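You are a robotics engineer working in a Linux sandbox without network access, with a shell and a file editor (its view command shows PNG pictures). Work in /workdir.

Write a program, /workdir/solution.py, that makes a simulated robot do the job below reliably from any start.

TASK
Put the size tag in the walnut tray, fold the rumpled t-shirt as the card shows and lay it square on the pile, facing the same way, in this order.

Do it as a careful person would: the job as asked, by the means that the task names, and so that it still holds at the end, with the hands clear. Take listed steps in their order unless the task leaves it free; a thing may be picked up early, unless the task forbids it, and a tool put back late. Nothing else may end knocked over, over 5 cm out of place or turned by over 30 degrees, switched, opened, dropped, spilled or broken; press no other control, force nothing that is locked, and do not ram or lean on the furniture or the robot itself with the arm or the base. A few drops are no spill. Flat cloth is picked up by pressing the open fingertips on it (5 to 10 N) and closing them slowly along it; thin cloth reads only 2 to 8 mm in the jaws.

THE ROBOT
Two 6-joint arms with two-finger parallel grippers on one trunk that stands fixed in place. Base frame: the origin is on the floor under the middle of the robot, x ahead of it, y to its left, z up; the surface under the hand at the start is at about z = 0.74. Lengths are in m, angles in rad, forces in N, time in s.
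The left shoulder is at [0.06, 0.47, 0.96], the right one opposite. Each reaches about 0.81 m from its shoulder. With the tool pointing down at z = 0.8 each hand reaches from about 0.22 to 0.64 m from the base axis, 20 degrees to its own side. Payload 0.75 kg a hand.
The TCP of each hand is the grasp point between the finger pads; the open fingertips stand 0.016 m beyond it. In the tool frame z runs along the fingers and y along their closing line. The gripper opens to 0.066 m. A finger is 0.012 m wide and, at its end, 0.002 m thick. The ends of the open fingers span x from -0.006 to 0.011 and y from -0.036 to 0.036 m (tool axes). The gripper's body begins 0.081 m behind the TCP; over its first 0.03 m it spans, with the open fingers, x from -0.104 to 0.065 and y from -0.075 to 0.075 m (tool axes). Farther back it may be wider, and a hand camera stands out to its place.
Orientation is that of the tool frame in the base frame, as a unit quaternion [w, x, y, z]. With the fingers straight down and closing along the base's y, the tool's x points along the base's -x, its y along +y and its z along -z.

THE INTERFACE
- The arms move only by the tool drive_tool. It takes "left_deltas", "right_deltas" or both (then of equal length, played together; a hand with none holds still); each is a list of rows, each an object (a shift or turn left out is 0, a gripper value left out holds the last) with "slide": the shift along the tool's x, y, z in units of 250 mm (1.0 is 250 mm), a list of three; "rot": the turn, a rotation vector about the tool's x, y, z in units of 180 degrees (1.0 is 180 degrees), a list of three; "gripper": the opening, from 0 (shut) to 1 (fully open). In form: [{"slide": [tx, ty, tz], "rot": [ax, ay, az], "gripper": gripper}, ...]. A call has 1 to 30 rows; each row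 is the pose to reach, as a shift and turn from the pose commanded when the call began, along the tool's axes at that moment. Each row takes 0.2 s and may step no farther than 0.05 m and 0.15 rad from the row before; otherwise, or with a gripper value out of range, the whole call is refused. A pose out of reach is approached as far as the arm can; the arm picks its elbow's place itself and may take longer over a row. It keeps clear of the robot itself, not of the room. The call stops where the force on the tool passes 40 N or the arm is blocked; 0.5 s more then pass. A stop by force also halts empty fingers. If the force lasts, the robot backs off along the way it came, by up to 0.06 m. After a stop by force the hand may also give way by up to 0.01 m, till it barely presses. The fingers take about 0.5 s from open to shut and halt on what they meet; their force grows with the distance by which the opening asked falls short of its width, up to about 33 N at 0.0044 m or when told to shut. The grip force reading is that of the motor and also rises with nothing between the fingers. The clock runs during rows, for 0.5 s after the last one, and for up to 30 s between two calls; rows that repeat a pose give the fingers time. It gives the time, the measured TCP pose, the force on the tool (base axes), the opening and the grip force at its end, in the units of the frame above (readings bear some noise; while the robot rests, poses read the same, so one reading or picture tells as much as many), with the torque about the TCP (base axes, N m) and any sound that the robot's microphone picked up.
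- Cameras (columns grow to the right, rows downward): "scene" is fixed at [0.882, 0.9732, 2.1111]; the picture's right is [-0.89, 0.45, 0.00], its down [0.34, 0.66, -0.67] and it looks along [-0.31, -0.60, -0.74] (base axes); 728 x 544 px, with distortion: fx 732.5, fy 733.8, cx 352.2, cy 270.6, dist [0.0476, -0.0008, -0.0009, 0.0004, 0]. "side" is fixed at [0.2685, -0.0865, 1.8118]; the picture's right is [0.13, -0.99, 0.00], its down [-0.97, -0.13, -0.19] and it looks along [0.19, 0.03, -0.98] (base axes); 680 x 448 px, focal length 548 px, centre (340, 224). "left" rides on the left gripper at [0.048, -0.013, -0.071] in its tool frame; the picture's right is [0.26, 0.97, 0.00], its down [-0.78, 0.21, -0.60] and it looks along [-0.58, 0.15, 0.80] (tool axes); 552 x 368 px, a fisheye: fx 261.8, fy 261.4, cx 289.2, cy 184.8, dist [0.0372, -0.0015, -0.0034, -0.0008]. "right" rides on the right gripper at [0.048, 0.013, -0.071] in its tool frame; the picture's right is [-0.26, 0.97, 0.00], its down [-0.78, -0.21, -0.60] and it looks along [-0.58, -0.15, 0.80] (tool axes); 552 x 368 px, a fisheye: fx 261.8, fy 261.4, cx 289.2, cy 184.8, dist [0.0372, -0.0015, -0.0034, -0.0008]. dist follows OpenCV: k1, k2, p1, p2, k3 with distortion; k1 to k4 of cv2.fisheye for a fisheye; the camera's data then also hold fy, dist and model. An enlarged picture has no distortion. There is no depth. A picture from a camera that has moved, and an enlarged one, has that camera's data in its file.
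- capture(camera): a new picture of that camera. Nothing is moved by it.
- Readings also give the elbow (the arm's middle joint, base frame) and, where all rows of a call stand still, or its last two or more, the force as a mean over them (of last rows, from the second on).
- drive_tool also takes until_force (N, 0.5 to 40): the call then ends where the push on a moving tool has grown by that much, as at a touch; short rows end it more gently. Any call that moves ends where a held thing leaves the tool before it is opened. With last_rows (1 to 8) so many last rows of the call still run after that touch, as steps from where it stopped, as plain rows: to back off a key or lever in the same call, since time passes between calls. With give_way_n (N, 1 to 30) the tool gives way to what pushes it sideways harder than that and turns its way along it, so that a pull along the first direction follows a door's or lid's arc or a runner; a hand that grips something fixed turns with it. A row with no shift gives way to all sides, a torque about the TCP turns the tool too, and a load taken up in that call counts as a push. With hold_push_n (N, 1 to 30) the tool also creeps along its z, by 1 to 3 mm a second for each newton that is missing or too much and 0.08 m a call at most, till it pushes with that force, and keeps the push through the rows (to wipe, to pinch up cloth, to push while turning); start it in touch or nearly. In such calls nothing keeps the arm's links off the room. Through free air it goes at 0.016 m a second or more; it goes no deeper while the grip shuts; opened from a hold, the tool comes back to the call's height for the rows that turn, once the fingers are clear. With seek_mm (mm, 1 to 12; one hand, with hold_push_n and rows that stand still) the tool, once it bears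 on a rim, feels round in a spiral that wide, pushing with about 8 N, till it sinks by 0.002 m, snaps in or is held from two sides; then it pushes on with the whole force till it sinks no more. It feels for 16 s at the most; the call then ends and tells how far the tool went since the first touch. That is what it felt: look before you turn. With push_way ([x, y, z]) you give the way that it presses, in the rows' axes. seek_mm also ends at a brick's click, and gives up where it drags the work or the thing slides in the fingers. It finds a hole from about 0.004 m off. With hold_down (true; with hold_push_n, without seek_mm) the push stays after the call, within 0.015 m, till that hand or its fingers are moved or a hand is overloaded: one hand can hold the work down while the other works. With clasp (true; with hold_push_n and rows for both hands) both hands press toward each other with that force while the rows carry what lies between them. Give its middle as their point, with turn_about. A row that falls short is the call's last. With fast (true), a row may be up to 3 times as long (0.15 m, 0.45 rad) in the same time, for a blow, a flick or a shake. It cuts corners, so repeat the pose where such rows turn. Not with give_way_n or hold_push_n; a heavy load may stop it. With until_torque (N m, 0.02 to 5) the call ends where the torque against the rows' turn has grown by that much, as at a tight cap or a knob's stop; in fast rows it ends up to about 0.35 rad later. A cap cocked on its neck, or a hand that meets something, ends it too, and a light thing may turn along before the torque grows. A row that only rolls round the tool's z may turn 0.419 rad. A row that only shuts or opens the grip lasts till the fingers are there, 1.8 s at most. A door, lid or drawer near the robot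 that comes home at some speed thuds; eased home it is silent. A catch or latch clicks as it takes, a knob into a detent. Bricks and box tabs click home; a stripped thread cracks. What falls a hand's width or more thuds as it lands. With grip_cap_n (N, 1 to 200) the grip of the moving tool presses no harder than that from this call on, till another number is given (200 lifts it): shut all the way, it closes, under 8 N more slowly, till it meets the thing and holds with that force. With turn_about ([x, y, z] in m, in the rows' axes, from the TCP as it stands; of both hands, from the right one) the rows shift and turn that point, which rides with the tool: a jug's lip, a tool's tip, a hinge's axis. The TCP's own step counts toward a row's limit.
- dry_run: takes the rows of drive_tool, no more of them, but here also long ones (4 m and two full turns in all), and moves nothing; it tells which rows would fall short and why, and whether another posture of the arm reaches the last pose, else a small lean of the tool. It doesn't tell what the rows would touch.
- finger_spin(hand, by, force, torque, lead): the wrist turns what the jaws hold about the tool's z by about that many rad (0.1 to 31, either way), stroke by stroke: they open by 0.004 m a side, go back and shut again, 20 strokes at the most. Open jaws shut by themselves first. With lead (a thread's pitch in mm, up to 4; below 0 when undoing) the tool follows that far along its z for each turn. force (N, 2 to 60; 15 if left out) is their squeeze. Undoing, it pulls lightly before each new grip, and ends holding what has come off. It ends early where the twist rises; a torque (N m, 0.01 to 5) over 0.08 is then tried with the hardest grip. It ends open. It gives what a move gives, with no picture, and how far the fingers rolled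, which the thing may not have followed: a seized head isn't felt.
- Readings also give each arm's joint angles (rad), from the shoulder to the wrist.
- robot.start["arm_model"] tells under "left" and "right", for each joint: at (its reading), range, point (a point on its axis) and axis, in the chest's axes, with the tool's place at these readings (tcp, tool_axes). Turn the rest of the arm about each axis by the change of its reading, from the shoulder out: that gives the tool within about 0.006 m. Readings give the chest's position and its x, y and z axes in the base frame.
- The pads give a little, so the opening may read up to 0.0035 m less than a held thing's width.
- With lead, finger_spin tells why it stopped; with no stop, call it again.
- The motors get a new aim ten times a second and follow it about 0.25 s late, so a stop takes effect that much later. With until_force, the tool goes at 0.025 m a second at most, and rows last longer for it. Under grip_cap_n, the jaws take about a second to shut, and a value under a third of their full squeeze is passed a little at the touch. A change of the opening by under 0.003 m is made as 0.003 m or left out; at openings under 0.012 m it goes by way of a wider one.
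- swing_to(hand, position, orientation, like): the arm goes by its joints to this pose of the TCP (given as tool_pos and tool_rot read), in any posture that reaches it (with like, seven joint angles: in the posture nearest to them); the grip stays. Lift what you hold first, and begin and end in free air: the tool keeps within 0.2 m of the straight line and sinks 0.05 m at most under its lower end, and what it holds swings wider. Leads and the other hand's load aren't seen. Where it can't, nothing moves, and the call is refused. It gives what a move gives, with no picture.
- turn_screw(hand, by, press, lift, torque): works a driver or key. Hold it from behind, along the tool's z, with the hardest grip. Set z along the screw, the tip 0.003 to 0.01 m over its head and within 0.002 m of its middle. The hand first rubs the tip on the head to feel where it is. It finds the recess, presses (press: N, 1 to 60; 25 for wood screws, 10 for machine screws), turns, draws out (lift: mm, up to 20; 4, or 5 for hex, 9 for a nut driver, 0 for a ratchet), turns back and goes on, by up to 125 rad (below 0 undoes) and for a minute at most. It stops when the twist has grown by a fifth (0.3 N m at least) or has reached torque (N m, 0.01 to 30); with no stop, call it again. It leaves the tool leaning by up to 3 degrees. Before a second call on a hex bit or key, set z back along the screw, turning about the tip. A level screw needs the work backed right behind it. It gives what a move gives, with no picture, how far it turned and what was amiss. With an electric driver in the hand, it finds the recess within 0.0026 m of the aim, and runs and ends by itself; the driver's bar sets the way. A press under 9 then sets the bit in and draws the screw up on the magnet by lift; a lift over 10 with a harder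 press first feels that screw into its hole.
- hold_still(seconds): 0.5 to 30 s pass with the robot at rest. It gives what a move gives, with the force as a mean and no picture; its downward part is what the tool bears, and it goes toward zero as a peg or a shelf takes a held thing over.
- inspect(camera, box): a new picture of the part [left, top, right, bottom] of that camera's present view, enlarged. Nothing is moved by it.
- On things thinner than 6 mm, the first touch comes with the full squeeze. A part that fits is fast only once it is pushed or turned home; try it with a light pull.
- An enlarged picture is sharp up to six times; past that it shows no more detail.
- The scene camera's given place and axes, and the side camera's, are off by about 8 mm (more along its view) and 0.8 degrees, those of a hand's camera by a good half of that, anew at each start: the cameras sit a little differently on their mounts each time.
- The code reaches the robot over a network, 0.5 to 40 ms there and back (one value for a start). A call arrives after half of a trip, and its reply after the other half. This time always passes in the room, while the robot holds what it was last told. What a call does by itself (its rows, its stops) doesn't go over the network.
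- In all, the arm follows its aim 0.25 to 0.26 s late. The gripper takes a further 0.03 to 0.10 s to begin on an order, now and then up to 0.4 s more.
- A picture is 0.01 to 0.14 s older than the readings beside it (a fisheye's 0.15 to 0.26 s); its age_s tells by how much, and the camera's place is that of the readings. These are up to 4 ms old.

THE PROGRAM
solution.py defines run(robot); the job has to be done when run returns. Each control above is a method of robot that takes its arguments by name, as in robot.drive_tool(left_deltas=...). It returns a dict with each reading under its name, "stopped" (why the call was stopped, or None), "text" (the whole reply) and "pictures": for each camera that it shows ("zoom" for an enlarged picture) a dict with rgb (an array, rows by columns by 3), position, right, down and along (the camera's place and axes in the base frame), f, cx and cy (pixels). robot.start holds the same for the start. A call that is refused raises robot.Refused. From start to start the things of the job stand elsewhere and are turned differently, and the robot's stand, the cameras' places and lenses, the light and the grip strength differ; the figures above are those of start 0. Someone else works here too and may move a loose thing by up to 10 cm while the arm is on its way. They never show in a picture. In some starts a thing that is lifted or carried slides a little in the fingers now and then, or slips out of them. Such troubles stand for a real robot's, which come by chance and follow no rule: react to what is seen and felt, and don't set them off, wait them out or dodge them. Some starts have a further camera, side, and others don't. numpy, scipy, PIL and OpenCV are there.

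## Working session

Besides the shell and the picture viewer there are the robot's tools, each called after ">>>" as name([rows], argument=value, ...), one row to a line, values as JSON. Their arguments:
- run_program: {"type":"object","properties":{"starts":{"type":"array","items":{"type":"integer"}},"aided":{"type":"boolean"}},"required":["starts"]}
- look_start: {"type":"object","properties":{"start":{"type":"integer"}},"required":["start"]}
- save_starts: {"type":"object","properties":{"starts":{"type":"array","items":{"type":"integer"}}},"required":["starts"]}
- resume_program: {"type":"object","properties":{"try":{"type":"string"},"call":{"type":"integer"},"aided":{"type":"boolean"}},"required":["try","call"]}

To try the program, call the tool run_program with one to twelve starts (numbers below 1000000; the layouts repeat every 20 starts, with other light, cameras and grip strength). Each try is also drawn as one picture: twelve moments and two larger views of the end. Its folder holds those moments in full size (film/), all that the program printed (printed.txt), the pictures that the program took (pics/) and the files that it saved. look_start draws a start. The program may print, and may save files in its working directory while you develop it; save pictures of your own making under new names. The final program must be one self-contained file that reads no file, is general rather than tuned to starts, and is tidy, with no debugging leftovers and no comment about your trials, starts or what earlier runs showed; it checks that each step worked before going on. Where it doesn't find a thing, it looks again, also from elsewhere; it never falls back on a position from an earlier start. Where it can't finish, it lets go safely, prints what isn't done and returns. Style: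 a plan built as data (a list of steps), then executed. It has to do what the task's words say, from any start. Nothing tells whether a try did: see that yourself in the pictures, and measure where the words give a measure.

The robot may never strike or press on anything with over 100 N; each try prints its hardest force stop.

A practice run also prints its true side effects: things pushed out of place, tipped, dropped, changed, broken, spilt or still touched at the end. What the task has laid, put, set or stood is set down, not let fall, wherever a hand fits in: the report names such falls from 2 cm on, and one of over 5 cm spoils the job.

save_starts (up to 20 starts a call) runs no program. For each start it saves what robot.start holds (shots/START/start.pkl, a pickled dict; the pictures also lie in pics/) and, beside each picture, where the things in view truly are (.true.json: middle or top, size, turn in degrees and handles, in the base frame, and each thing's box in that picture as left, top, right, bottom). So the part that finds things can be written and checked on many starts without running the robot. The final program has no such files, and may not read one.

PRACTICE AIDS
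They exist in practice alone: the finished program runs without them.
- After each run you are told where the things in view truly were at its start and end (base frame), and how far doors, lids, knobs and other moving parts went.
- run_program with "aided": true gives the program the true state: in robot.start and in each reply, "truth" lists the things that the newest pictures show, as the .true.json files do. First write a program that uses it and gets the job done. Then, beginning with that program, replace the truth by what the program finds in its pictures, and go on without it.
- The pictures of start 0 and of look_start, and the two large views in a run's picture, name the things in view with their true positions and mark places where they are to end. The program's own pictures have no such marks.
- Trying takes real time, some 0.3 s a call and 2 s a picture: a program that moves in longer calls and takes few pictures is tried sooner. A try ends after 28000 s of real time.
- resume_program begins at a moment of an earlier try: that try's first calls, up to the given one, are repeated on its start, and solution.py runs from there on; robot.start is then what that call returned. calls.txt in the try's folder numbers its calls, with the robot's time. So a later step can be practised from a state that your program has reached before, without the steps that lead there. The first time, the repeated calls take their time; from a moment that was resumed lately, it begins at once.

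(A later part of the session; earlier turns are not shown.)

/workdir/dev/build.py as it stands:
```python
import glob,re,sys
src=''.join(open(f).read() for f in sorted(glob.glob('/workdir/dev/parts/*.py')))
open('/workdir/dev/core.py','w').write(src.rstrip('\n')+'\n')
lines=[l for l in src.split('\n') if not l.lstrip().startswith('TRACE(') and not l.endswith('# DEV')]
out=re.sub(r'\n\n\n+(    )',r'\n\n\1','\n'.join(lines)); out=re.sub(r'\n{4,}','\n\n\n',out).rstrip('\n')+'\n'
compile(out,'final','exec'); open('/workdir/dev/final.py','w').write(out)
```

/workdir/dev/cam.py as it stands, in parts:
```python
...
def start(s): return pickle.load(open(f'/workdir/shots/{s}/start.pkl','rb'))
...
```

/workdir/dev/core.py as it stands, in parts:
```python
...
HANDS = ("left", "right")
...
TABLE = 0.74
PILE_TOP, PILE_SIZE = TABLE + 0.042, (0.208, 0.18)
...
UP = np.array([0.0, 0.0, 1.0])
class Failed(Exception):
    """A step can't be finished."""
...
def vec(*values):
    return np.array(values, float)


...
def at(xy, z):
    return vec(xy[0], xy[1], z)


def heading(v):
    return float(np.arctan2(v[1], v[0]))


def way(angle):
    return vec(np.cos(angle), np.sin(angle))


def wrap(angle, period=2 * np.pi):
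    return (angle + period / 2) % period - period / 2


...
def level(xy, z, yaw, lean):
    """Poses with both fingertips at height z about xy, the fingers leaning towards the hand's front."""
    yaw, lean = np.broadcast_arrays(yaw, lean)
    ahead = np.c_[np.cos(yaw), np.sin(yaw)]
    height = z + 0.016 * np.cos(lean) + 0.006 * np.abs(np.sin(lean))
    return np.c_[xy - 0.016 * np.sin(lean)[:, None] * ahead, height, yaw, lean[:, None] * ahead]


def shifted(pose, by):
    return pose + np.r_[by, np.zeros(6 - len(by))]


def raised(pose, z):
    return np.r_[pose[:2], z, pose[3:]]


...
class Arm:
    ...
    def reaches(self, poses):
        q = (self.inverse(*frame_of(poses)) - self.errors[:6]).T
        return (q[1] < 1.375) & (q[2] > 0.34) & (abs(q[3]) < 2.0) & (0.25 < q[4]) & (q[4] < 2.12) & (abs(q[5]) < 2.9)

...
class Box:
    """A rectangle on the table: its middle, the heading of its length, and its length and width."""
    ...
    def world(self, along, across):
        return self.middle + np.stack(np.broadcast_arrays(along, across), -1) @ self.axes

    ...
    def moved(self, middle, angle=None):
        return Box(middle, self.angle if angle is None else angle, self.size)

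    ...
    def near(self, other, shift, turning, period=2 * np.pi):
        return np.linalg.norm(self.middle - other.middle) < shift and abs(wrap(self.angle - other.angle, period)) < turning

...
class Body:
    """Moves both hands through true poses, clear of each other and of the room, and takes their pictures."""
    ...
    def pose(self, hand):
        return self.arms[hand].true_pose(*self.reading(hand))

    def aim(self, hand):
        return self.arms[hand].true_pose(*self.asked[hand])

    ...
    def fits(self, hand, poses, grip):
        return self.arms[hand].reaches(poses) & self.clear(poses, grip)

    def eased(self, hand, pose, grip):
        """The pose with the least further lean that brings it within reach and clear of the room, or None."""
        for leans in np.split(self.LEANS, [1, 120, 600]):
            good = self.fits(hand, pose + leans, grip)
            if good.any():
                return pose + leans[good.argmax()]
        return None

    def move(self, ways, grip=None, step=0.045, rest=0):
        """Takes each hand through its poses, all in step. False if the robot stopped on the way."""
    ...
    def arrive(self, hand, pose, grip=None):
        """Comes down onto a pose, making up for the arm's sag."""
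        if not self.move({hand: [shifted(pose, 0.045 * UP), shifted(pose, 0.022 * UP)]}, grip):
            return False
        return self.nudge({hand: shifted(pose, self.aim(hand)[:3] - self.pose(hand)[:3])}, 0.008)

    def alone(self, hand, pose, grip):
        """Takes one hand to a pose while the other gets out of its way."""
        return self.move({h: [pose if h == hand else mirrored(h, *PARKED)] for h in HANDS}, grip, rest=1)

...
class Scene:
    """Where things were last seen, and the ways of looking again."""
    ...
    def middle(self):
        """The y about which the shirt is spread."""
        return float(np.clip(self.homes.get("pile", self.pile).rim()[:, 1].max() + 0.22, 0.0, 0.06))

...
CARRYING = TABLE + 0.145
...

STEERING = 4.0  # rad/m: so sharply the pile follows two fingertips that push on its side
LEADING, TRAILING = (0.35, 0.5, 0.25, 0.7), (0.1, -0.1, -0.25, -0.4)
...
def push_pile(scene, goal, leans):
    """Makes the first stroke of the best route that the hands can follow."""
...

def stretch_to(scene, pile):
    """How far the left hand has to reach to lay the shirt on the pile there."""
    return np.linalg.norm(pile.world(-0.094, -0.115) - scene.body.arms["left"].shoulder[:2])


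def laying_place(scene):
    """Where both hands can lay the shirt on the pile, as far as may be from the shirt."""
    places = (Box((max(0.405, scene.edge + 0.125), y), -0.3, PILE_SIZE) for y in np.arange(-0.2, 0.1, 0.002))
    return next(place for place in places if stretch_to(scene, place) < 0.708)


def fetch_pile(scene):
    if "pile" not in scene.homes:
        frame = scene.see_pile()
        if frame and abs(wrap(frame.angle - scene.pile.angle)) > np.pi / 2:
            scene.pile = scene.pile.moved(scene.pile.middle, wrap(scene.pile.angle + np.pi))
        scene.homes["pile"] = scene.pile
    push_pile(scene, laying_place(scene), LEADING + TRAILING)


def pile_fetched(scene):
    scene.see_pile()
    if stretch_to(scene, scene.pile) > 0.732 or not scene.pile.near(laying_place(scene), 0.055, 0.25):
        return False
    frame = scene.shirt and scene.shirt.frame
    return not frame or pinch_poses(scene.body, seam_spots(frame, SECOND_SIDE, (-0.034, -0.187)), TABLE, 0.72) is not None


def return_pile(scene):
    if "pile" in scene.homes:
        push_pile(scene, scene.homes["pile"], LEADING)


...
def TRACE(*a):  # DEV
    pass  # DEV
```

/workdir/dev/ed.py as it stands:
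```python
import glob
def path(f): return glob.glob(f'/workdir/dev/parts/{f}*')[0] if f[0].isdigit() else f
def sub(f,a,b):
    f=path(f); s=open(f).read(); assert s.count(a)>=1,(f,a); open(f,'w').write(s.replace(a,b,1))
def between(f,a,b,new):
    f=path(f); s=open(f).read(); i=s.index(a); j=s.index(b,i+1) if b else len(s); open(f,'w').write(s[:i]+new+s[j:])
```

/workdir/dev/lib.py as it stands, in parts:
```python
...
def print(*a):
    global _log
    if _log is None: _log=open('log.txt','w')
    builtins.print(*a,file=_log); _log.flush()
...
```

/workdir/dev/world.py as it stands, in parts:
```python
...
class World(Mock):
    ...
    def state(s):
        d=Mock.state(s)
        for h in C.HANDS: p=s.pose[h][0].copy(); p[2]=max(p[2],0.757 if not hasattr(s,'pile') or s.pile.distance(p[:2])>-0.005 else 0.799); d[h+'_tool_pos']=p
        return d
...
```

```bash
cd /workdir/dev; cat > t_plan.py <<'EOF'
import sys,time,numpy as np,core as C, world as W
from core import *
np.set_printoptions(precision=3,suppress=True,linewidth=200)
rng=np.random.default_rng(1)
for k in map(int,sys.argv[1:]):
    w=W.World(k); b=Body(w); sc=Scene(b); sc.edge=w.edge; sc.pile=w.pile; sc.card=w.card
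    for height in (0.05, 0.12, 0.19, 0.265):
        back = 0.56 * (height - 0.05); b.room["card", height] = (Box(w.card.world(back / 2, 0), w.card.angle, (0.2 - back, 0.43)), TABLE + height)
    home=sc.pile; out=f'{k} {home.middle} {np.degrees(home.angle):.0f}'
    def tr(*a):
        global out
        if a[0]=='push': out+=f'\n     {a[1][0]} '+' > '.join(f's{s} {r[0]:.3f},{r[1]:.3f},{np.degrees(r[2]):.0f}' for s,r in a[3])+f' lean {a[6][4:]@way(a[6][3]):.2f} n{a[-1]}'
    C.TRACE=tr; b.move=lambda *a,**k:True; b.arrive=lambda *a,**k:True
    for name,goal,leans,ok in (('fetch',laying_place(sc),LEADING+TRAILING,lambda:stretch_to(sc,sc.pile)<0.732 and sc.pile.near(laying_place(sc),0.055,0.25)),('back',home,LEADING,lambda:sc.pile.near(home,0.026,0.3))):
        out+=f'\n  {name}'
        for n in range(5):
            t=time.time()
            try: push_pile(sc,goal,leans)
            except Failed as e: out+=' FAILED'; break
            out+=f' {time.time()-t:.1f}s'; sc.pile=sc.pile.moved(sc.pile.middle+rng.normal(0,0.007,2),sc.pile.angle+rng.normal(0,0.04))
            if ok(): break
        else: out+=' NOT'
    print(out)
EOF
OMP_NUM_THREADS=1 python3 t_plan.py $(seq 0 19)
```

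```text
0 [ 0.501 -0.411] 24
  fetch
     r s2 0.435,-0.433,13 > s1 0.405,-0.120,-17 lean 0.10 n2 0.3s
     r s1 0.405,-0.120,-17 lean 0.35 n1 0.3s
  back
     l s3 0.383,-0.242,5 > s3 0.446,-0.430,24 lean 0.70 n38 0.7s
     r s3 0.464,-0.437,41 > s0 0.501,-0.411,31 lean 0.35 n11 0.4s
     r s0 0.501,-0.411,32 lean 0.35 n1 0.3s
1 [ 0.452 -0.287] -5
  fetch
     r s2 0.382,-0.281,-5 > s1 0.405,-0.120,-17 lean 0.10 n2 0.3s
     r s1 0.405,-0.120,-17 lean 0.35 n1 0.3s
  back
     l s3 0.386,-0.190,-6 > s3 0.383,-0.285,-5 lean 0.50 n41 0.8s
     r s3 0.384,-0.287,-5 lean 0.25 n59 1.1s
     r s1 0.367,-0.278,-5 lean 0.35 n72 1.2s
     r s3 0.361,-0.316,-5 lean 0.35 n101 1.6s
     r s1 0.382,-0.278,-5 lean 0.35 n57 1.1s NOT
2 [ 0.421 -0.307] 31
  fetch
     r s3 0.442,-0.341,31 > s1 0.405,-0.120,-11 lean 0.35 n2 0.3s
     r s1 0.408,-0.120,-17 lean 0.35 n1 0.3s
  back
     l s3 0.393,-0.196,-8 > s3 0.402,-0.309,17 lean 0.70 n25 0.5s
     r s3 0.399,-0.308,15 lean 0.35 n1 0.3s
3 [ 0.409 -0.263] -23
  fetch
     r s2 0.371,-0.249,-17 > s1 0.405,-0.120,-17 lean 0.10 n2 0.3s
     r s1 0.405,-0.120,-17 lean 0.35 n1 0.3s
  back
     l s3 0.381,-0.213,-2 > s3 0.375,-0.258,-14 lean 0.70 n24 0.7s
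     r s3 0.384,-0.261,-10 lean 0.35 n14 0.5s
4 [ 0.568 -0.344] -5
  fetch
     r s1 0.549,-0.104,-6 lean 0.35 n108 2.0s
     r s1 0.557,-0.063,-14 lean 0.35 n141 2.5s
     r s1 0.560,-0.023,-15 lean 0.35 n162 2.6s
     l s0 0.600,-0.031,-19 lean 0.35 n174 2.3s
     l s0 0.639,-0.036,-20 lean 0.50 n161 2.1s NOT
  back
     l s0 0.648,-0.034,-10 lean 0.70 n110 1.0s FAILED
5 [ 0.45  -0.436] -19
  fetch
     r s2 0.382,-0.420,-8 > s1 0.405,-0.120,-17 lean -0.25 n2 0.2s
     r s1 0.405,-0.120,-17 lean 0.35 n1 0.2s
  back
     l s3 0.389,-0.199,-9 > s3 0.398,-0.438,-8 lean 0.70 n23 0.5s
     r s3 0.400,-0.437,-8 lean 0.25 n23 0.5s
     r s3 0.394,-0.473,-13 > s1 0.409,-0.423,-19 lean 0.35 n48 0.4s
     r s1 0.414,-0.425,-19 lean 0.35 n21 0.3s
     r s0 0.451,-0.434,-19 lean 0.25 n1 0.2s
6 [ 0.387 -0.363] -6
  fetch
     r s1 0.405,-0.120,-17 lean 0.35 n1 0.2s
  back
     l s3 0.396,-0.193,-4 > s3 0.387,-0.363,-6 lean 0.50 n6 0.2s
     r s3 0.387,-0.363,-6 lean 0.35 n1 0.2s
7 [ 0.509 -0.4  ] 27
  fetch
     r s2 0.444,-0.425,16 > s1 0.408,-0.120,-17 lean 0.10 n2 0.2s
     r s1 0.405,-0.120,-11 lean 0.35 n1 0.2s
  back
     l s3 0.408,-0.251,11 > s3 0.479,-0.413,27 lean 0.70 n29 0.4s
     r s3 0.488,-0.421,40 > s0 0.511,-0.403,33 lean 0.35 n7 0.2s
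     r s0 0.516,-0.409,34 lean 0.35 n1 0.2s
8 [ 0.525 -0.356] -1
  fetch
     r s2 0.395,-0.354,-1 > s1 0.405,-0.120,-17 lean -0.25 n4 0.2s
     r s1 0.405,-0.120,-11 lean 0.35 n1 0.2s
  back
     l s3 0.390,-0.245,7 > s3 0.424,-0.382,10 lean 0.70 n55 0.5s
     r s3 0.462,-0.419,39 > s0 0.537,-0.378,19 lean 0.35 n99 0.7s
     r s0 0.536,-0.376,18 lean 0.25 n7 0.2s
9 [ 0.546 -0.409] -20
  fetch
     r s2 0.419,-0.388,1 > s1 0.422,-0.114,-17 lean -0.25 n2 0.2s
     r s1 0.422,-0.114,-17 lean 0.35 n1 0.2s
  back
     l s3 0.416,-0.213,-1 > s3 0.425,-0.414,-9 lean 0.70 n143 0.7s
     r s0 0.490,-0.211,9 > s3 0.512,-0.413,-9 lean 0.25 n77 0.5s
     r s0 0.562,-0.208,-4 lean 0.35 n214 1.0s
     r s0 0.608,-0.219,-13 lean 0.35 n212 1.4s
     r s0 0.640,-0.230,-16 lean 0.35 n198 1.1s NOT
10 [ 0.554 -0.37 ] -10
  fetch
     r s2 0.396,-0.342,-10 > s1 0.422,-0.114,-17 lean -0.40 n2 0.2s
     r s1 0.422,-0.114,-17 lean 0.35 n1 0.2s
  back
     l s3 0.405,-0.211,0 > s3 0.430,-0.388,1 lean 0.70 n152 1.0s
     r s3 0.478,-0.403,36 > s0 0.552,-0.365,18 lean 0.35 n47 0.5s
     r s0 0.552,-0.365,17 lean 0.25 n1 0.2s
     r s3 0.562,-0.404,11 > s1 0.558,-0.370,3 lean 0.35 n2 0.1s
     r s1 0.547,-0.371,3 lean 0.35 n1 0.2s
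11 [ 0.391 -0.344] -27
  fetch
     r s2 0.354,-0.328,-21 > s1 0.405,-0.120,-17 lean 0.35 n2 0.2s
     r s1 0.405,-0.120,-17 lean 0.35 n1 0.2s
  back
     l s3 0.405,-0.211,-4 > s3 0.391,-0.344,-16 lean 0.70 n9 0.2s
     r s3 0.383,-0.343,-16 lean 0.35 n1 0.2s
12 [ 0.459 -0.321] 10
  fetch
     r s2 0.390,-0.333,10 > s1 0.405,-0.120,-17 lean -0.10 n2 0.4s
     r s1 0.405,-0.120,-17 lean 0.35 n1 0.4s
  back
     l s3 0.379,-0.241,4 > s3 0.395,-0.332,10 lean 0.70 n37 1.0s
     r s3 0.402,-0.334,10 lean 0.35 n50 1.0s
     r s1 0.414,-0.329,10 lean 0.35 n27 0.6s
     r s1 0.405,-0.289,7 > s3 0.411,-0.329,10 lean 0.35 n53 0.9s
     r s3 0.422,-0.327,10 lean 0.35 n22 0.6s NOT
13 [ 0.419 -0.367] 18
  fetch
     r s1 0.405,-0.120,-17 lean 0.35 n1 0.4s
  back
     l s3 0.384,-0.189,-9 > s3 0.407,-0.369,18 lean 0.50 n12 0.5s
     r s3 0.401,-0.369,18 lean 0.25 n1 0.4s
14 [ 0.485 -0.272] -3
  fetch
     r s2 0.385,-0.267,-3 > s1 0.405,-0.120,-17 lean -0.10 n2 0.4s
     r s1 0.405,-0.120,-17 lean 0.35 n1 0.4s
  back
     l s3 0.388,-0.228,0 lean 0.70 n54 1.4s
     r s3 0.380,-0.272,-3 lean 0.35 n108 2.2s
     r s1 0.384,-0.262,-4 lean 0.35 n104 2.1s
     r s3 0.384,-0.300,-1 lean 0.35 n116 2.4s
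     r s1 0.393,-0.264,-3 lean 0.35 n80 1.5s NOT
15 [ 0.41  -0.284] -25
  fetch
     r s2 0.373,-0.269,-19 > s1 0.405,-0.120,-17 lean 0.35 n2 0.3s
     r s1 0.405,-0.120,-17 lean 0.35 n1 0.2s
  back
     l s3 0.377,-0.214,-2 > s3 0.369,-0.279,-14 lean 0.50 n19 0.3s
     r s3 0.369,-0.277,-17 lean 0.35 n29 0.4s
     r s1 0.373,-0.273,-18 lean 0.35 n22 0.4s
     r s3 0.356,-0.316,-24 > s1 0.380,-0.269,-25 lean 0.35 n33 0.4s
     r s1 0.384,-0.270,-25 lean 0.35 n8 0.2s
16 [ 0.404 -0.533] 3
  fetch
     r s1 0.405,-0.120,-17 lean 0.35 n1 0.2s
  back
     l s3 0.390,-0.228,-1 > s3 0.404,-0.533,3 lean 0.70 n5 0.2s
     r s3 0.404,-0.533,3 lean 0.35 n1 0.2s
17 [ 0.493 -0.462] -13
  fetch
     r s2 0.394,-0.453,3 > s1 0.405,-0.120,-17 lean -0.10 n2 0.2s
     r s1 0.405,-0.120,-17 lean 0.35 n1 0.2s
  back
     l s3 0.388,-0.217,-5 > s3 0.418,-0.471,-2 lean 0.70 n87 0.7s
     r s1 0.395,-0.171,0 > s3 0.460,-0.469,-2 lean 0.35 n44 0.6s
     r s3 0.452,-0.376,33 > s3 0.488,-0.464,12 lean 0.25 n17 0.5s
     r s3 0.489,-0.464,10 lean 0.35 n1 0.2s
     r s3 0.483,-0.505,2 > s1 0.485,-0.462,-8 lean 0.35 n10 0.2s NOT
18 [ 0.477 -0.421] -30
  fetch
     r s2 0.385,-0.384,-14 > s1 0.405,-0.120,-17 lean 0.25 n2 0.2s
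     r s1 0.408,-0.120,-17 lean 0.35 n1 0.2s
  back
     l s3 0.396,-0.236,3 > s3 0.385,-0.416,-19 lean 0.70 n103 1.0s
     r s3 0.464,-0.441,37 > s0 0.482,-0.429,32 lean 0.35 n54 0.5s
     r s0 0.480,-0.426,31 lean 0.35 n1 0.2s
     r s1 0.485,-0.416,29 lean 0.35 n1 0.2s
     r s1 0.472,-0.384,26 > s3 0.486,-0.418,17 lean 0.35 n21 0.4s NOT
19 [ 0.514 -0.405] -2
  fetch
     r s2 0.414,-0.402,-2 > s1 0.422,-0.114,-17 lean 0.10 n2 0.2s
     r s1 0.422,-0.114,-17 lean 0.35 n1 0.3s
  back
     l s3 0.395,-0.233,3 > s3 0.441,-0.423,9 lean 0.70 n110 0.9s
     r s3 0.465,-0.442,38 > s0 0.518,-0.411,24 lean 0.35 n53 0.5s
     r s0 0.521,-0.419,20 lean 0.25 n1 0.2s
     r s1 0.514,-0.405,18 lean 0.35 n1 0.2s
     r s1 0.510,-0.367,13 > s3 0.516,-0.405,4 lean 0.35 n3 0.2s NOT
```

```bash
cd /workdir/dev; cat > /tmp/e1.py <<'EOF'
from ed import *
between('60','STEERING = 4.0','def stretch_to','''# Where two fingertips push the pile: which way, how far behind its middle, and how sharply it can then be steered (rad/m).
Face = namedtuple("Face", "angle depth steering")
FACES = [Face(k * np.pi / 2, PILE_SIZE[k % 2] / 2, 4.0) for k in range(4)] + [Face(-0.66, 0.105, 1.5), Face(np.pi - 0.62, 0.105, 0.5)]


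def stroke(start, face, length, spin, bow=0.0):
    """Rows of the pile's place and heading while it is pushed along like a cart."""
    parts = np.linspace(0, 1, 13)
    turns = start[2] + spin * parts + bow * np.sin(np.pi * parts)
    steps = way(face.angle + (turns[1:] + turns[:-1]) / 2).T * length / 12
    return np.c_[start[:2] + np.cumsum(np.vstack([(0, 0), steps]), axis=0), turns]


def strokes_to(start, goal):
    """The faces from which the pile can be steered towards a goal, each with its stroke."""
    shift = goal[:2] - start[:2]
    for face, slack in product(FACES, (-0.2, -0.1, 0, 0.1, 0.2)):
        forward = shift @ way(start[2] + face.angle)
        if forward > 0.008:
            most = face.steering * forward
            spin = np.clip(wrap(goal[2] + slack - start[2]), -most, most)
            aside = wrap(heading(shift) - start[2] - face.angle - spin / 2)
            bow = np.clip(aside * np.pi / 2, *vec(-1, 1) * (most - abs(spin)) / np.pi)
            chord = stroke(start, face, 1, spin, bow)[-1, :2] - start[:2]
            yield face, stroke(start, face, shift @ chord / (chord @ chord), spin, bow)


def routes(start, goal):
    """Ways of getting the pile nearer a goal in one stroke or two, the best first."""

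    def miss(row):
        turned = abs(wrap(row[2] - goal[2]))
        return np.linalg.norm(row[:2] - goal[:2]) + 0.05 * turned + 0.3 * max(turned - 0.2, 0)

    def cost(route):
        track = np.vstack([rows for _, rows in route])
        astray = np.abs(track[:, :2] - (start + goal)[:2] / 2) - np.abs(start - goal)[:2] / 2
        return miss(track[-1]) + max(astray.max() - 0.025, 0) + 0.008 * np.abs(np.diff(track[:, 2])).sum() + 0.018 * len(route)

    firsts = product(FACES, np.arange(0.04, 0.25, 0.03), (-0.7, 0, 0.7))
    firsts = [(face, stroke(start, face, length, part * face.steering * length)) for face, length, part in firsts]
    found = [[push] for push in firsts + list(strokes_to(start, goal))]
    found += [[first, last] for first in firsts for last in strokes_to(first[1][-1], goal)]
    return sorted((route for route in found if miss(route[-1][1][-1]) < miss(start)), key=cost)


def pushing_poses(body, face, rows, least_lean):
    """A hand that can make a stroke with its open fingertips low against the pile, and its poses; or None."""
    rows = np.vstack([rows[0] - at(0.04 * way(rows[0, 2] + face.angle), 0), rows])
    facings, leans = rows[:, 2] + face.angle, sorted(np.arange(least_lean, 0.8, 0.05), key=lambda lean: abs(lean - 0.4))
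    places = rows[:, :2] - face.depth * way(facings).T
    for hand, flip in product(HANDS[::-1], (0, 1)):
        bearing = body.arms[hand].bearing(places[0])
        yaws = facings - facings[0] + bearing + wrap(facings[0] + flip * np.pi - bearing)
        poses = np.vstack([level(places, TABLE + 0.014, yaws, lean * (1 - 2 * flip)) for lean in leans])
        good = (body.fits(hand, poses, 1.0) & body.arms[hand].reaches(shifted(poses, -0.008 * UP))).reshape(len(leans), -1)
        if good.any(0).all():
            return hand, poses[good.argmax(0) * len(rows) + np.arange(len(rows))]
    return None


def push_pile(scene, goal, least_lean):
    """Makes the first stroke of the best route that the hands can follow. Leaning fingers keep clear of a shirt on top."""
    body, tried = scene.body, {}
    body.room.pop("pile", None)

    def poses_for(push):
        if id(push) not in tried:
            tried[id(push)] = pushing_poses(body, *push, least_lean)
        return tried[id(push)]

    found = routes(at(scene.pile.middle, scene.pile.angle), at(goal.middle, goal.angle))
    route = next((route for route in found if all(map(poses_for, route))), None)
    if route is None:
        raise Failed("the pile lies out of reach")
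    (hand, poses), end = poses_for(route[0]), route[0][1][-1]
    TRACE("push", hand, scene.pile, [(FACES.index(face), rows[-1]) for face, rows in route], "goal", goal, poses[1], poses[-1], len(tried))
    body.alone(hand, raised(poses[0], CARRYING), 1.0)
    if body.arrive(hand, poses[0]):
        body.move({hand: list(shifted(poses[1:], (body.aim(hand)[2] - poses[0][2]) * UP))}, step=0.035)
        scene.pile = scene.pile.moved(end[:2], end[2])
    TRACE("pushed", body.pose(hand) - poses[-1], body.state[hand + "_force"])
    away = shifted(body.aim(hand), at(-0.035 * way(end[2] + route[0][0].angle), 0.005))
    body.move({hand: [away, raised(away, CARRYING)]})


''')
sub('60','LEADING + TRAILING)','-0.25)')
sub('60','scene.homes["pile"], LEADING)','scene.homes["pile"], 0.2)')
sub('60','''    places = (Box((max(0.405, scene.edge + 0.125), y), -0.3, PILE_SIZE) for y in np.arange(-0.2, 0.1, 0.002))
''','''    x = np.clip(scene.homes["pile"].middle[0] - 0.02, max(0.405, scene.edge + 0.125), 0.435)
    places = (Box((x, y), -0.3, PILE_SIZE) for y in np.arange(-0.2, 0.1, 0.002))
''')
sub('t_plan.py','LEADING+TRAILING','-0.25'); sub('t_plan.py','home,LEADING','home,0.2'); sub('t_plan.py','home=sc.pile;','home=sc.homes["pile"]=sc.pile;')
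sub('t_plan.py',"lean {a[6][4:]@way(a[6][3]):.2f}","lean {a[6][4:]@way(a[2].angle+FACES[a[3][0][0]].angle):.2f},{a[7][4:]@way(a[3][0][1][2]+FACES[a[3][0][0]].angle):.2f}")
EOF
PYTHONPATH=. python3 /tmp/e1.py; python3 build.py; OMP_NUM_THREADS=1 python3 t_plan.py $(seq 0 19)
```

```text
0 [ 0.501 -0.411] 24
  fetch
     r s1 0.435,-0.108,-11 lean 0.40,0.40 n1 0.8s
  back
     l s3 0.437,-0.232,10 > s3 0.501,-0.411,24 lean 0.40,0.75 n22 1.3s
     r s3 0.501,-0.411,24 lean 0.40,0.40 n1 0.7s
1 [ 0.452 -0.287] -5
  fetch
     r s2 0.412,-0.284,-5 > s1 0.432,-0.110,-17 lean 0.30,0.40 n2 0.8s
     r s1 0.432,-0.110,-17 lean 0.40,0.40 n1 0.8s
  back
     l s3 0.409,-0.239,3 > s4 0.459,-0.278,-3 lean 0.45,0.80 n33 1.7s
     r s4 0.460,-0.276,-3 lean 0.40,0.40 n1 0.8s
2 [ 0.421 -0.307] 31
  fetch
     r s1 0.383,-0.125,-8 lean 0.40,0.40 n1 0.8s
  back
     l s3 0.386,-0.215,11 > s3 0.421,-0.307,31 lean 0.40,0.45 n6 1.0s
     r s3 0.399,-0.315,30 lean 0.40,0.40 n6 1.0s
3 [ 0.409 -0.263] -23
  fetch
     r s5 0.373,-0.203,-24 > s1 0.405,-0.120,-17 lean 0.40,0.40 n2 0.9s
     r s1 0.417,-0.124,-17 lean 0.40,0.40 n1 0.8s
  back
     l s3 0.419,-0.188,-4 > s3 0.406,-0.263,-17 lean 0.45,0.60 n18 1.4s
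     r s3 0.409,-0.263,-12 lean 0.40,0.40 n1 0.8s
4 [ 0.568 -0.344] -5
  fetch
     r s5 0.420,-0.225,-1 > s1 0.435,-0.108,-17 lean -0.00,0.40 n4 0.9s
     r s1 0.435,-0.108,-17 lean 0.40,0.40 n1 0.8s
  back
     r s4 0.573,-0.341,-16 lean 0.40,0.40 n1 1.0s
5 [ 0.45  -0.436] -19
  fetch
     r s2 0.412,-0.425,-13 > s1 0.430,-0.110,-17 lean 0.40,0.05 n2 0.9s
     r s1 0.430,-0.110,-17 lean 0.40,0.40 n1 0.9s
  back
     l s3 0.425,-0.186,-4 > s3 0.447,-0.436,-8 lean 0.45,0.60 n42 1.9s
     r s3 0.443,-0.437,-8 lean 0.40,0.40 n1 0.8s
6 [ 0.387 -0.363] -6
  fetch
     r s1 0.405,-0.120,-17 lean 0.40,0.40 n1 0.8s
  back
     l s3 0.382,-0.187,-7 > s3 0.386,-0.363,-6 lean 0.40,0.45 n12 1.0s
     r s3 0.385,-0.363,-0 lean 0.40,0.40 n1 0.8s
7 [ 0.509 -0.4  ] 27
  fetch
     r s1 0.438,-0.107,-11 lean 0.40,0.40 n1 0.8s
  back
     l s3 0.427,-0.202,5 > s3 0.505,-0.402,27 lean 0.40,0.55 n37 1.1s
     r s3 0.506,-0.401,33 lean 0.40,0.40 n1 0.4s
8 [ 0.525 -0.356] -1
  fetch
     r s5 0.421,-0.279,-1 > s1 0.435,-0.108,-17 lean 0.25,0.40 n2 0.4s
     r s1 0.437,-0.108,-17 lean 0.40,0.40 n1 0.4s
  back
     l s3 0.425,-0.201,-3 > s4 0.550,-0.333,-12 lean 0.60,0.70 n102 2.1s
     r s4 0.525,-0.281,-2 > s3 0.525,-0.356,-1 lean 0.40,0.40 n2 0.4s
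     r s4 0.562,-0.304,-2 lean 0.40,0.40 n62 1.3s
     r s4 0.572,-0.308,-6 lean 0.40,0.40 n81 1.6s FAILED
9 [ 0.546 -0.409] -20
  fetch
     r s2 0.419,-0.388,1 > s1 0.435,-0.108,-17 lean 0.05,-0.25 n2 0.4s
     r s1 0.435,-0.108,-17 lean 0.40,0.40 n1 0.4s
  back
     l s3 0.424,-0.142,-14 > s4 0.561,-0.401,-31 lean 0.40,0.55 n46 1.1s
     r s4 0.550,-0.407,-31 lean 0.40,0.40 n1 0.4s
10 [ 0.554 -0.37 ] -10
  fetch
     r s1 0.573,-0.303,-21 > s5 0.435,-0.108,-17 lean 0.40,0.40 n2 0.4s
     r s5 0.435,-0.108,-17 lean 0.10,0.40 n1 0.4s
  back
     r s4 0.568,-0.362,-22 lean 0.40,0.40 n12 0.6s
11 [ 0.391 -0.344] -27
  fetch
     r s5 0.358,-0.282,-26 > s1 0.405,-0.120,-17 lean 0.40,0.40 n2 0.4s
     r s5 0.353,-0.256,-30 > s1 0.405,-0.120,-17 lean 0.40,0.40 n2 0.4s
     r s1 0.405,-0.120,-17 lean 0.45,0.40 n1 0.4s
  back
     l s3 0.377,-0.244,2 > s3 0.367,-0.342,-16 lean 0.40,0.65 n52 1.2s
     r s3 0.364,-0.341,-16 lean 0.40,0.40 n10 0.5s
     r s4 0.385,-0.372,-18 > s1 0.395,-0.346,-25 lean 0.40,0.40 n9 0.5s
     r s1 0.392,-0.344,-27 lean 0.40,0.40 n1 0.3s
12 [ 0.459 -0.321] 10
  fetch
     r s1 0.435,-0.108,-6 lean 0.40,0.40 n1 0.4s
     r s2 0.435,-0.107,-8 lean -0.05,-0.00 n1 0.3s
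  back
     l s3 0.443,-0.239,12 > s3 0.459,-0.321,10 lean 0.40,0.80 n12 0.5s
     r s3 0.459,-0.321,10 lean 0.40,0.40 n1 0.3s
13 [ 0.419 -0.367] 18
  fetch
     r s1 0.405,-0.120,-17 lean 0.40,0.40 n1 0.4s
  back
     l s3 0.392,-0.252,7 > s3 0.419,-0.367,18 lean 0.40,0.70 n8 0.5s
     r s3 0.410,-0.369,18 lean 0.40,0.40 n1 0.4s
14 [ 0.485 -0.272] -3
  fetch
     r s2 0.415,-0.268,-3 > s1 0.435,-0.108,-17 lean 0.15,0.40 n2 0.4s
     r s1 0.435,-0.108,-17 lean 0.40,0.40 n1 0.4s
  back
     l s3 0.426,-0.223,4 > s4 0.487,-0.269,-2 lean 0.40,0.70 n15 0.6s
     r s4 0.485,-0.272,-3 lean 0.40,0.40 n1 0.4s
15 [ 0.41  -0.284] -25
  fetch
     r s5 0.375,-0.223,-24 > s1 0.406,-0.120,-17 lean 0.40,0.40 n2 0.4s
     r s1 0.405,-0.120,-17 lean 0.40,0.40 n1 0.4s
  back
     l s3 0.380,-0.183,-14 > s4 0.436,-0.267,-23 lean 0.40,0.55 n45 1.3s
     r s4 0.424,-0.239,-16 > s3 0.408,-0.283,-25 lean 0.40,0.40 n2 0.4s
     r s2 0.381,-0.204,-30 > s4 0.410,-0.284,-31 lean 0.40,0.40 n10 0.8s
     r s4 0.408,-0.285,-26 lean 0.40,0.40 n1 0.4s
16 [ 0.404 -0.533] 3
  fetch
     r s1 0.405,-0.120,-17 lean 0.40,0.40 n1 0.4s
  back
     l s3 0.396,-0.237,-1 > s3 0.404,-0.533,3 lean 0.55,0.80 n7 0.5s
     r s3 0.404,-0.533,3 lean 0.40,0.40 n1 0.5s
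17 [ 0.493 -0.462] -13
  fetch
     r s2 0.424,-0.453,-2 > s1 0.435,-0.108,-17 lean 0.25,0.40 n2 0.4s
     r s1 0.435,-0.108,-17 lean 0.40,0.40 n1 0.5s
  back
     l s3 0.410,-0.206,-4 > s3 0.448,-0.469,-2 lean 0.55,0.70 n149 2.7s
     r s3 0.410,-0.372,-5 > s4 0.493,-0.462,-13 lean 0.40,0.40 n2 0.4s
     r s4 0.493,-0.462,-13 lean 0.40,0.40 n1 0.4s
18 [ 0.477 -0.421] -30
  fetch
     r s2 0.413,-0.392,-19 > s1 0.435,-0.108,-11 lean 0.40,0.40 n2 0.4s
     r s1 0.435,-0.108,-11 lean 0.40,0.40 n1 0.4s
  back
     l s3 0.437,-0.239,11 > s3 0.434,-0.420,-19 lean 0.40,0.80 n112 2.7s
     r s3 0.426,-0.399,-16 > s0 0.477,-0.420,-29 lean 0.40,0.40 n2 0.6s
     r s0 0.474,-0.428,-28 lean 0.40,0.40 n1 0.4s
19 [ 0.514 -0.405] -2
  fetch
     r s5 0.411,-0.326,-2 > s1 0.435,-0.108,-17 lean 0.30,0.40 n2 0.6s
     r s1 0.435,-0.108,-17 lean 0.40,0.40 n1 0.4s
  back
     r s4 0.592,-0.357,-13 lean 0.35,0.40 n345 7.1s
     r s4 0.622,-0.394,-14 lean 0.40,0.40 n183 3.1s FAILED
```

```bash
cd /workdir/dev; cat > /tmp/e1.py <<'EOF'
from ed import *
sub('60','''        turned = abs(wrap(row[2] - goal[2]))
        return np.linalg.norm(row[:2] - goal[:2]) + 0.05 * turned + 0.3 * max(turned - 0.2, 0)
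''','''        turned, too_far = abs(wrap(row[2] - goal[2])), max(row[0] - goal[0], 0)
        return np.linalg.norm(row[:2] - goal[:2]) + too_far + 0.05 * turned + 0.3 * max(turned - 0.2, 0)
''')
sub('60','scene.homes["pile"], 0.2)','scene.homes["pile"], 0.1)')
sub('t_plan.py','home,0.2)','home,0.1)')
sub('t_plan.py','default_rng(1)','default_rng(int(__import__("os").environ.get("SEED",1)))')
EOF
PYTHONPATH=. python3 /tmp/e1.py; python3 build.py; for s in 1 2; do (SEED=$s OMP_NUM_THREADS=1 python3 t_plan.py $(seq 0 19) > /tmp/plan$s.txt &) ; done; sleep 75; for s in 1 2; do awk '/^[0-9]/{printf "\n%s: ", $1} /fetch/{printf "F "} /back/{printf "| B "} /^     /{printf "%s%s ", $1, $2} /NOT|FAILED/{printf "!!! "}' /tmp/plan$s.txt; done
```

```text
Traceback (most recent call last):
  File "/tmp/e1.py", line 8, in <module>
    sub('t_plan.py','home,0.2)','home,0.1)')
    ~~~^^^^^^^^^^^^^^^^^^^^^^^^^^^^^^^^^^^^^
  File "/workdir/dev/ed.py", line 4, in sub
    f=path(f); s=open(f).read(); assert s.count(a)>=1,(f,a); open(f,'w').write(s.replace(a,b,1))
                                        ^^^^^^^^^^^^^
AssertionError: ('t_plan.py', 'home,0.2)')
```

```bash
cd /workdir/dev; sed -i "s/home,0.2,/home,0.1,/; s/default_rng(1)/default_rng(int(__import__('os').environ.get('SEED',1)))/" t_plan.py; grep -c "home,0.1" t_plan.py; pkill -f t_plan.py; python3 build.py; for s in 1 2; do SEED=$s OMP_NUM_THREADS=1 python3 t_plan.py $(seq 0 19) > /tmp/plan$s.txt & done; wait; cat > sumplan.sh <<'EOF'
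for s in "$@"; do awk '/^[0-9]/{printf "\n%s: ", $1} /fetch/{printf "F "} /back/{printf "| B "} /^     /{printf "%s%s ", $1, $2} /NOT|FAILED/{printf "!!! "}' /tmp/plan$s.txt > /tmp/sum$s.txt; done; paste /tmp/sum$1.txt /tmp/sum$2.txt | column -t -s $'\t' 2>/dev/null || paste /tmp/sum$1.txt /tmp/sum$2.txt
EOF
bash sumplan.sh 1 2
```

```text
1
	
0: F rs1 | B ls3 rs3 	0: F rs1 | B ls3 rs3 
1: F rs2 rs1 | B ls3 rs0 rs3 	1: F rs2 rs1 | B ls3 rs0 rs3 
2: F rs1 rs4 rs1 | B ls3 rs2 rs3 	2: F rs1 | B ls3 rs3 
3: F rs5 rs1 | B ls3 rs3 rs4 	3: F rs5 rs1 | B rs2 rs4 
4: F rs5 rs1 | B ls3 rs4 	4: F rs5 rs1 | B ls3 rs4 
5: F rs2 rs1 | B ls3 rs4 rs3 	5: F rs2 rs1 | B ls3 rs4 rs3 
6: F rs1 | B ls3 rs3 	6: F rs1 | B ls3 rs3 
7: F rs1 | B ls3 rs3 	7: F rs1 | B ls3 rs3 
8: F rs5 rs1 | B rs4 !!! 	8: F rs5 rs1 | B ls3 rs3 rs4 
9: F rs2 rs1 | B rs4 	9: F rs2 rs1 | B rs5 ls3 rs4 
10: F rs1 rs5 | B ls4 rs4 !!! 	10: F rs1 rs5 | B ls3 rs4 
11: F rs5 rs1 | B ls3 rs3 	11: F rs5 rs1 | B ls3 rs3 
12: F rs1 rs5 | B ls3 rs3 	12: F rs1 | B ls3 rs3 
13: F rs1 | B ls3 rs4 rs3 	13: F rs1 | B ls3 rs3 
14: F rs2 rs1 | B ls3 rs4 	14: F rs2 rs1 | B ls3 rs4 
15: F rs5 rs1 | B ls3 rs3 	15: F rs5 rs1 | B rs2 rs4 
16: F rs1 | B ls3 rs3 	16: F rs1 | B ls3 rs3 
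17: F rs2 rs1 | B ls3 rs3 rs4 	17: F rs2 rs1 | B rs4 rs4 rs4 rs5 rs4 !!! 
18: F rs2 rs1 | B ls3 rs4 rs3 	18: F rs2 rs1 | B ls3 rs4 rs3 
19: F rs5 rs1 | B rs4 !!! 	19: F rs5 rs1 | B ls3 rs4 rs3 
```

```bash
cd /workdir/dev; awk '/^(8|10|19) /{p=1;print;next} /^[0-9]/{p=0} p' /tmp/plan1.txt; awk '/^(17|3|9) /{p=1;print;next} /^[0-9]/{p=0} p' /tmp/plan2.txt
```

```text
8 [ 0.525 -0.356] -1
  fetch
     r s5 0.421,-0.279,-1 > s1 0.435,-0.108,-17 lean 0.25,0.40 n2 1.0s
     r s1 0.435,-0.108,-17 lean 0.40,0.40 n1 1.0s
  back
     r s4 0.532,-0.243,-11 lean 0.40,0.40 n264 10.1s FAILED
10 [ 0.554 -0.37 ] -10
  fetch
     r s1 0.573,-0.303,-21 > s5 0.435,-0.108,-17 lean 0.40,0.40 n2 0.7s
     r s5 0.474,-0.122,-23 > s2 0.435,-0.108,-17 lean 0.20,0.40 n2 0.8s
  back
     l s4 0.520,-0.196,-31 > s4 0.592,-0.352,-22 lean 0.40,0.65 n182 6.5s
     r s4 0.585,-0.356,-22 lean 0.30,0.40 n105 4.0s FAILED
19 [ 0.514 -0.405] -2
  fetch
     r s5 0.411,-0.326,-2 > s1 0.435,-0.108,-17 lean 0.30,0.40 n2 1.2s
     r s1 0.435,-0.108,-17 lean 0.40,0.40 n1 1.1s
  back
     r s4 0.533,-0.235,-11 lean 0.35,0.40 n400 14.0s FAILED
3 [ 0.409 -0.263] -23
  fetch
     r s5 0.373,-0.203,-24 > s1 0.405,-0.120,-17 lean 0.40,0.40 n2 0.4s
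     r s1 0.405,-0.120,-17 lean 0.40,0.40 n1 0.5s
  back
     r s2 0.341,-0.084,-31 > s4 0.409,-0.263,-29 lean 0.35,0.40 n74 2.1s
     r s4 0.409,-0.263,-29 lean 0.35,0.40 n1 0.5s
9 [ 0.546 -0.409] -20
  fetch
     r s2 0.419,-0.388,1 > s1 0.435,-0.108,-17 lean 0.05,-0.25 n2 0.5s
     r s1 0.435,-0.108,-17 lean 0.40,0.40 n1 0.5s
  back
     r s5 0.423,-0.084,-16 > s4 0.574,-0.395,-31 lean 0.40,0.40 n156 3.0s
     l s3 0.392,-0.147,-20 > s4 0.546,-0.409,-20 lean 0.40,0.55 n2 0.5s
     r s4 0.546,-0.409,-20 lean 0.40,0.40 n1 0.5s
17 [ 0.493 -0.462] -13
  fetch
     r s2 0.424,-0.453,-2 > s1 0.435,-0.108,-17 lean 0.25,0.40 n2 1.0s
     r s1 0.435,-0.108,-17 lean 0.40,0.40 n1 0.9s
  back
     r s4 0.515,-0.231,-24 lean 0.40,0.40 n501 17.8s
     r s4 0.544,-0.286,-22 lean 0.40,0.40 n476 14.4s
     r s4 0.572,-0.319,-23 lean 0.40,0.40 n490 18.0s
     r s5 0.519,-0.263,-22 > s4 0.594,-0.410,-24 lean 0.25,0.40 n562 18.4s
     r s4 0.541,-0.297,-20 lean 0.40,0.40 n458 15.7s NOT
```

```bash
cd /workdir/dev; cat > /tmp/e1.py <<'EOF'
from ed import *
sub('60','''    x = np.clip(scene.homes["pile"].middle[0] - 0.02, max(0.405, scene.edge + 0.125), 0.435)
    places = (Box((x, y), -0.3, PILE_SIZE) for y in np.arange(-0.2, 0.1, 0.002))
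''','''    places = (Box((max(0.405, scene.edge + 0.11), y), -0.3, PILE_SIZE) for y in np.arange(-0.2, 0.1, 0.002))
''')
sub('60','''    rows = np.vstack([rows[0] - at(0.04 * way(rows[0, 2] + face.angle), 0), rows])
''','')
sub('60','''            return hand, poses[good.argmax(0) * len(rows) + np.arange(len(rows))]
''','''            poses = poses[good.argmax(0) * len(rows) + np.arange(len(rows))]
            start = body.eased(hand, shifted(poses[0], -0.04 * way(facings[0])), 1.0)
            if start is not None:
                return hand, np.vstack([start, poses])
''')
sub('60','''    if stretch_to(scene, scene.pile) > 0.732 or not scene.pile.near(laying_place(scene), 0.055, 0.25):
        return False
''','''    pile, place = scene.pile, laying_place(scene)
    if stretch_to(scene, pile) > 0.728 or pile.middle[0] > place.middle[0] + 0.022 or not pile.near(place, 0.045, 0.22):
        return False
''')
sub('t_plan.py',"stretch_to(sc,sc.pile)<0.732 and sc.pile.near(laying_place(sc),0.055,0.25)","stretch_to(sc,sc.pile)<0.728 and sc.pile.middle[0]<laying_place(sc).middle[0]+0.022 and sc.pile.near(laying_place(sc),0.045,0.22)")
EOF
PYTHONPATH=. python3 /tmp/e1.py; python3 build.py; for s in 1 2; do SEED=$s OMP_NUM_THREADS=1 python3 t_plan.py $(seq 0 19) > /tmp/plan$s.txt & done; wait; bash sumplan.sh 1 2; grep -hoE "[0-9.]+s( |$)" /tmp/plan[12].txt | sort -n | tail -n 5 | tr '\n' ' '
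```

```text
	
0: F rs5 rs1 | B rs4 rs3 	0: F rs5 rs1 | B rs4 rs3 
1: F rs2 rs1 | B rs4 rs3 	1: F rs2 rs1 | B rs4 rs3 
2: F rs1 rs4 rs1 | B ls3 rs3 	2: F rs1 rs0 | B rs3 
3: F rs5 rs1 | B rs3 rs4 	3: F rs5 rs1 | B rs4 rs3 
4: F rs5 rs1 | B rs4 	4: F rs5 rs1 | B rs4 
5: F rs2 rs1 | B rs4 rs3 	5: F rs2 rs1 | B rs4 rs3 
6: F rs1 | B rs3 	6: F rs1 | B rs3 
7: F rs5 rs1 | B rs4 rs3 	7: F rs5 rs1 | B rs0 rs4 rs5 rs3 
8: F rs2 rs1 | B rs4 rs3 	8: F rs2 rs1 | B rs3 rs4 
9: F rs1 rs5 | B rs4 	9: F rs1 rs5 | B rs2 rs4 
10: F rs1 rs5 | B rs4 	10: F rs1 rs5 | B ls3 rs4 
11: F rs5 rs5 rs1 | B rs4 rs3 	11: F rs5 rs1 | B rs3 
12: F rs2 rs1 | B rs4 rs3 	12: F rs2 rs1 | B rs3 rs4 
13: F rs1 | B rs4 rs3 	13: F rs1 | B ls3 rs3 
14: F rs2 rs1 | B ls3 rs4 	14: F rs2 rs1 | B rs3 rs4 
15: F rs5 rs1 | B rs4 rs3 	15: F rs5 rs1 rs5 | B rs4 rs3 
16: F rs1 | B rs4 rs2 rs3 	16: F rs1 | B rs3 
17: F rs5 rs1 | B rs4 rs3 	17: F rs5 rs1 | B rs4 rs3 
18: F rs2 rs1 | B rs4 rs3 	18: F rs2 rs1 | B rs2 rs4 
19: F rs5 rs1 | B rs4 rs3 	19: F rs5 rs1 | B rs4 rs3 
1.2s 1.3s 1.4s 1.5s 1.6s 
```

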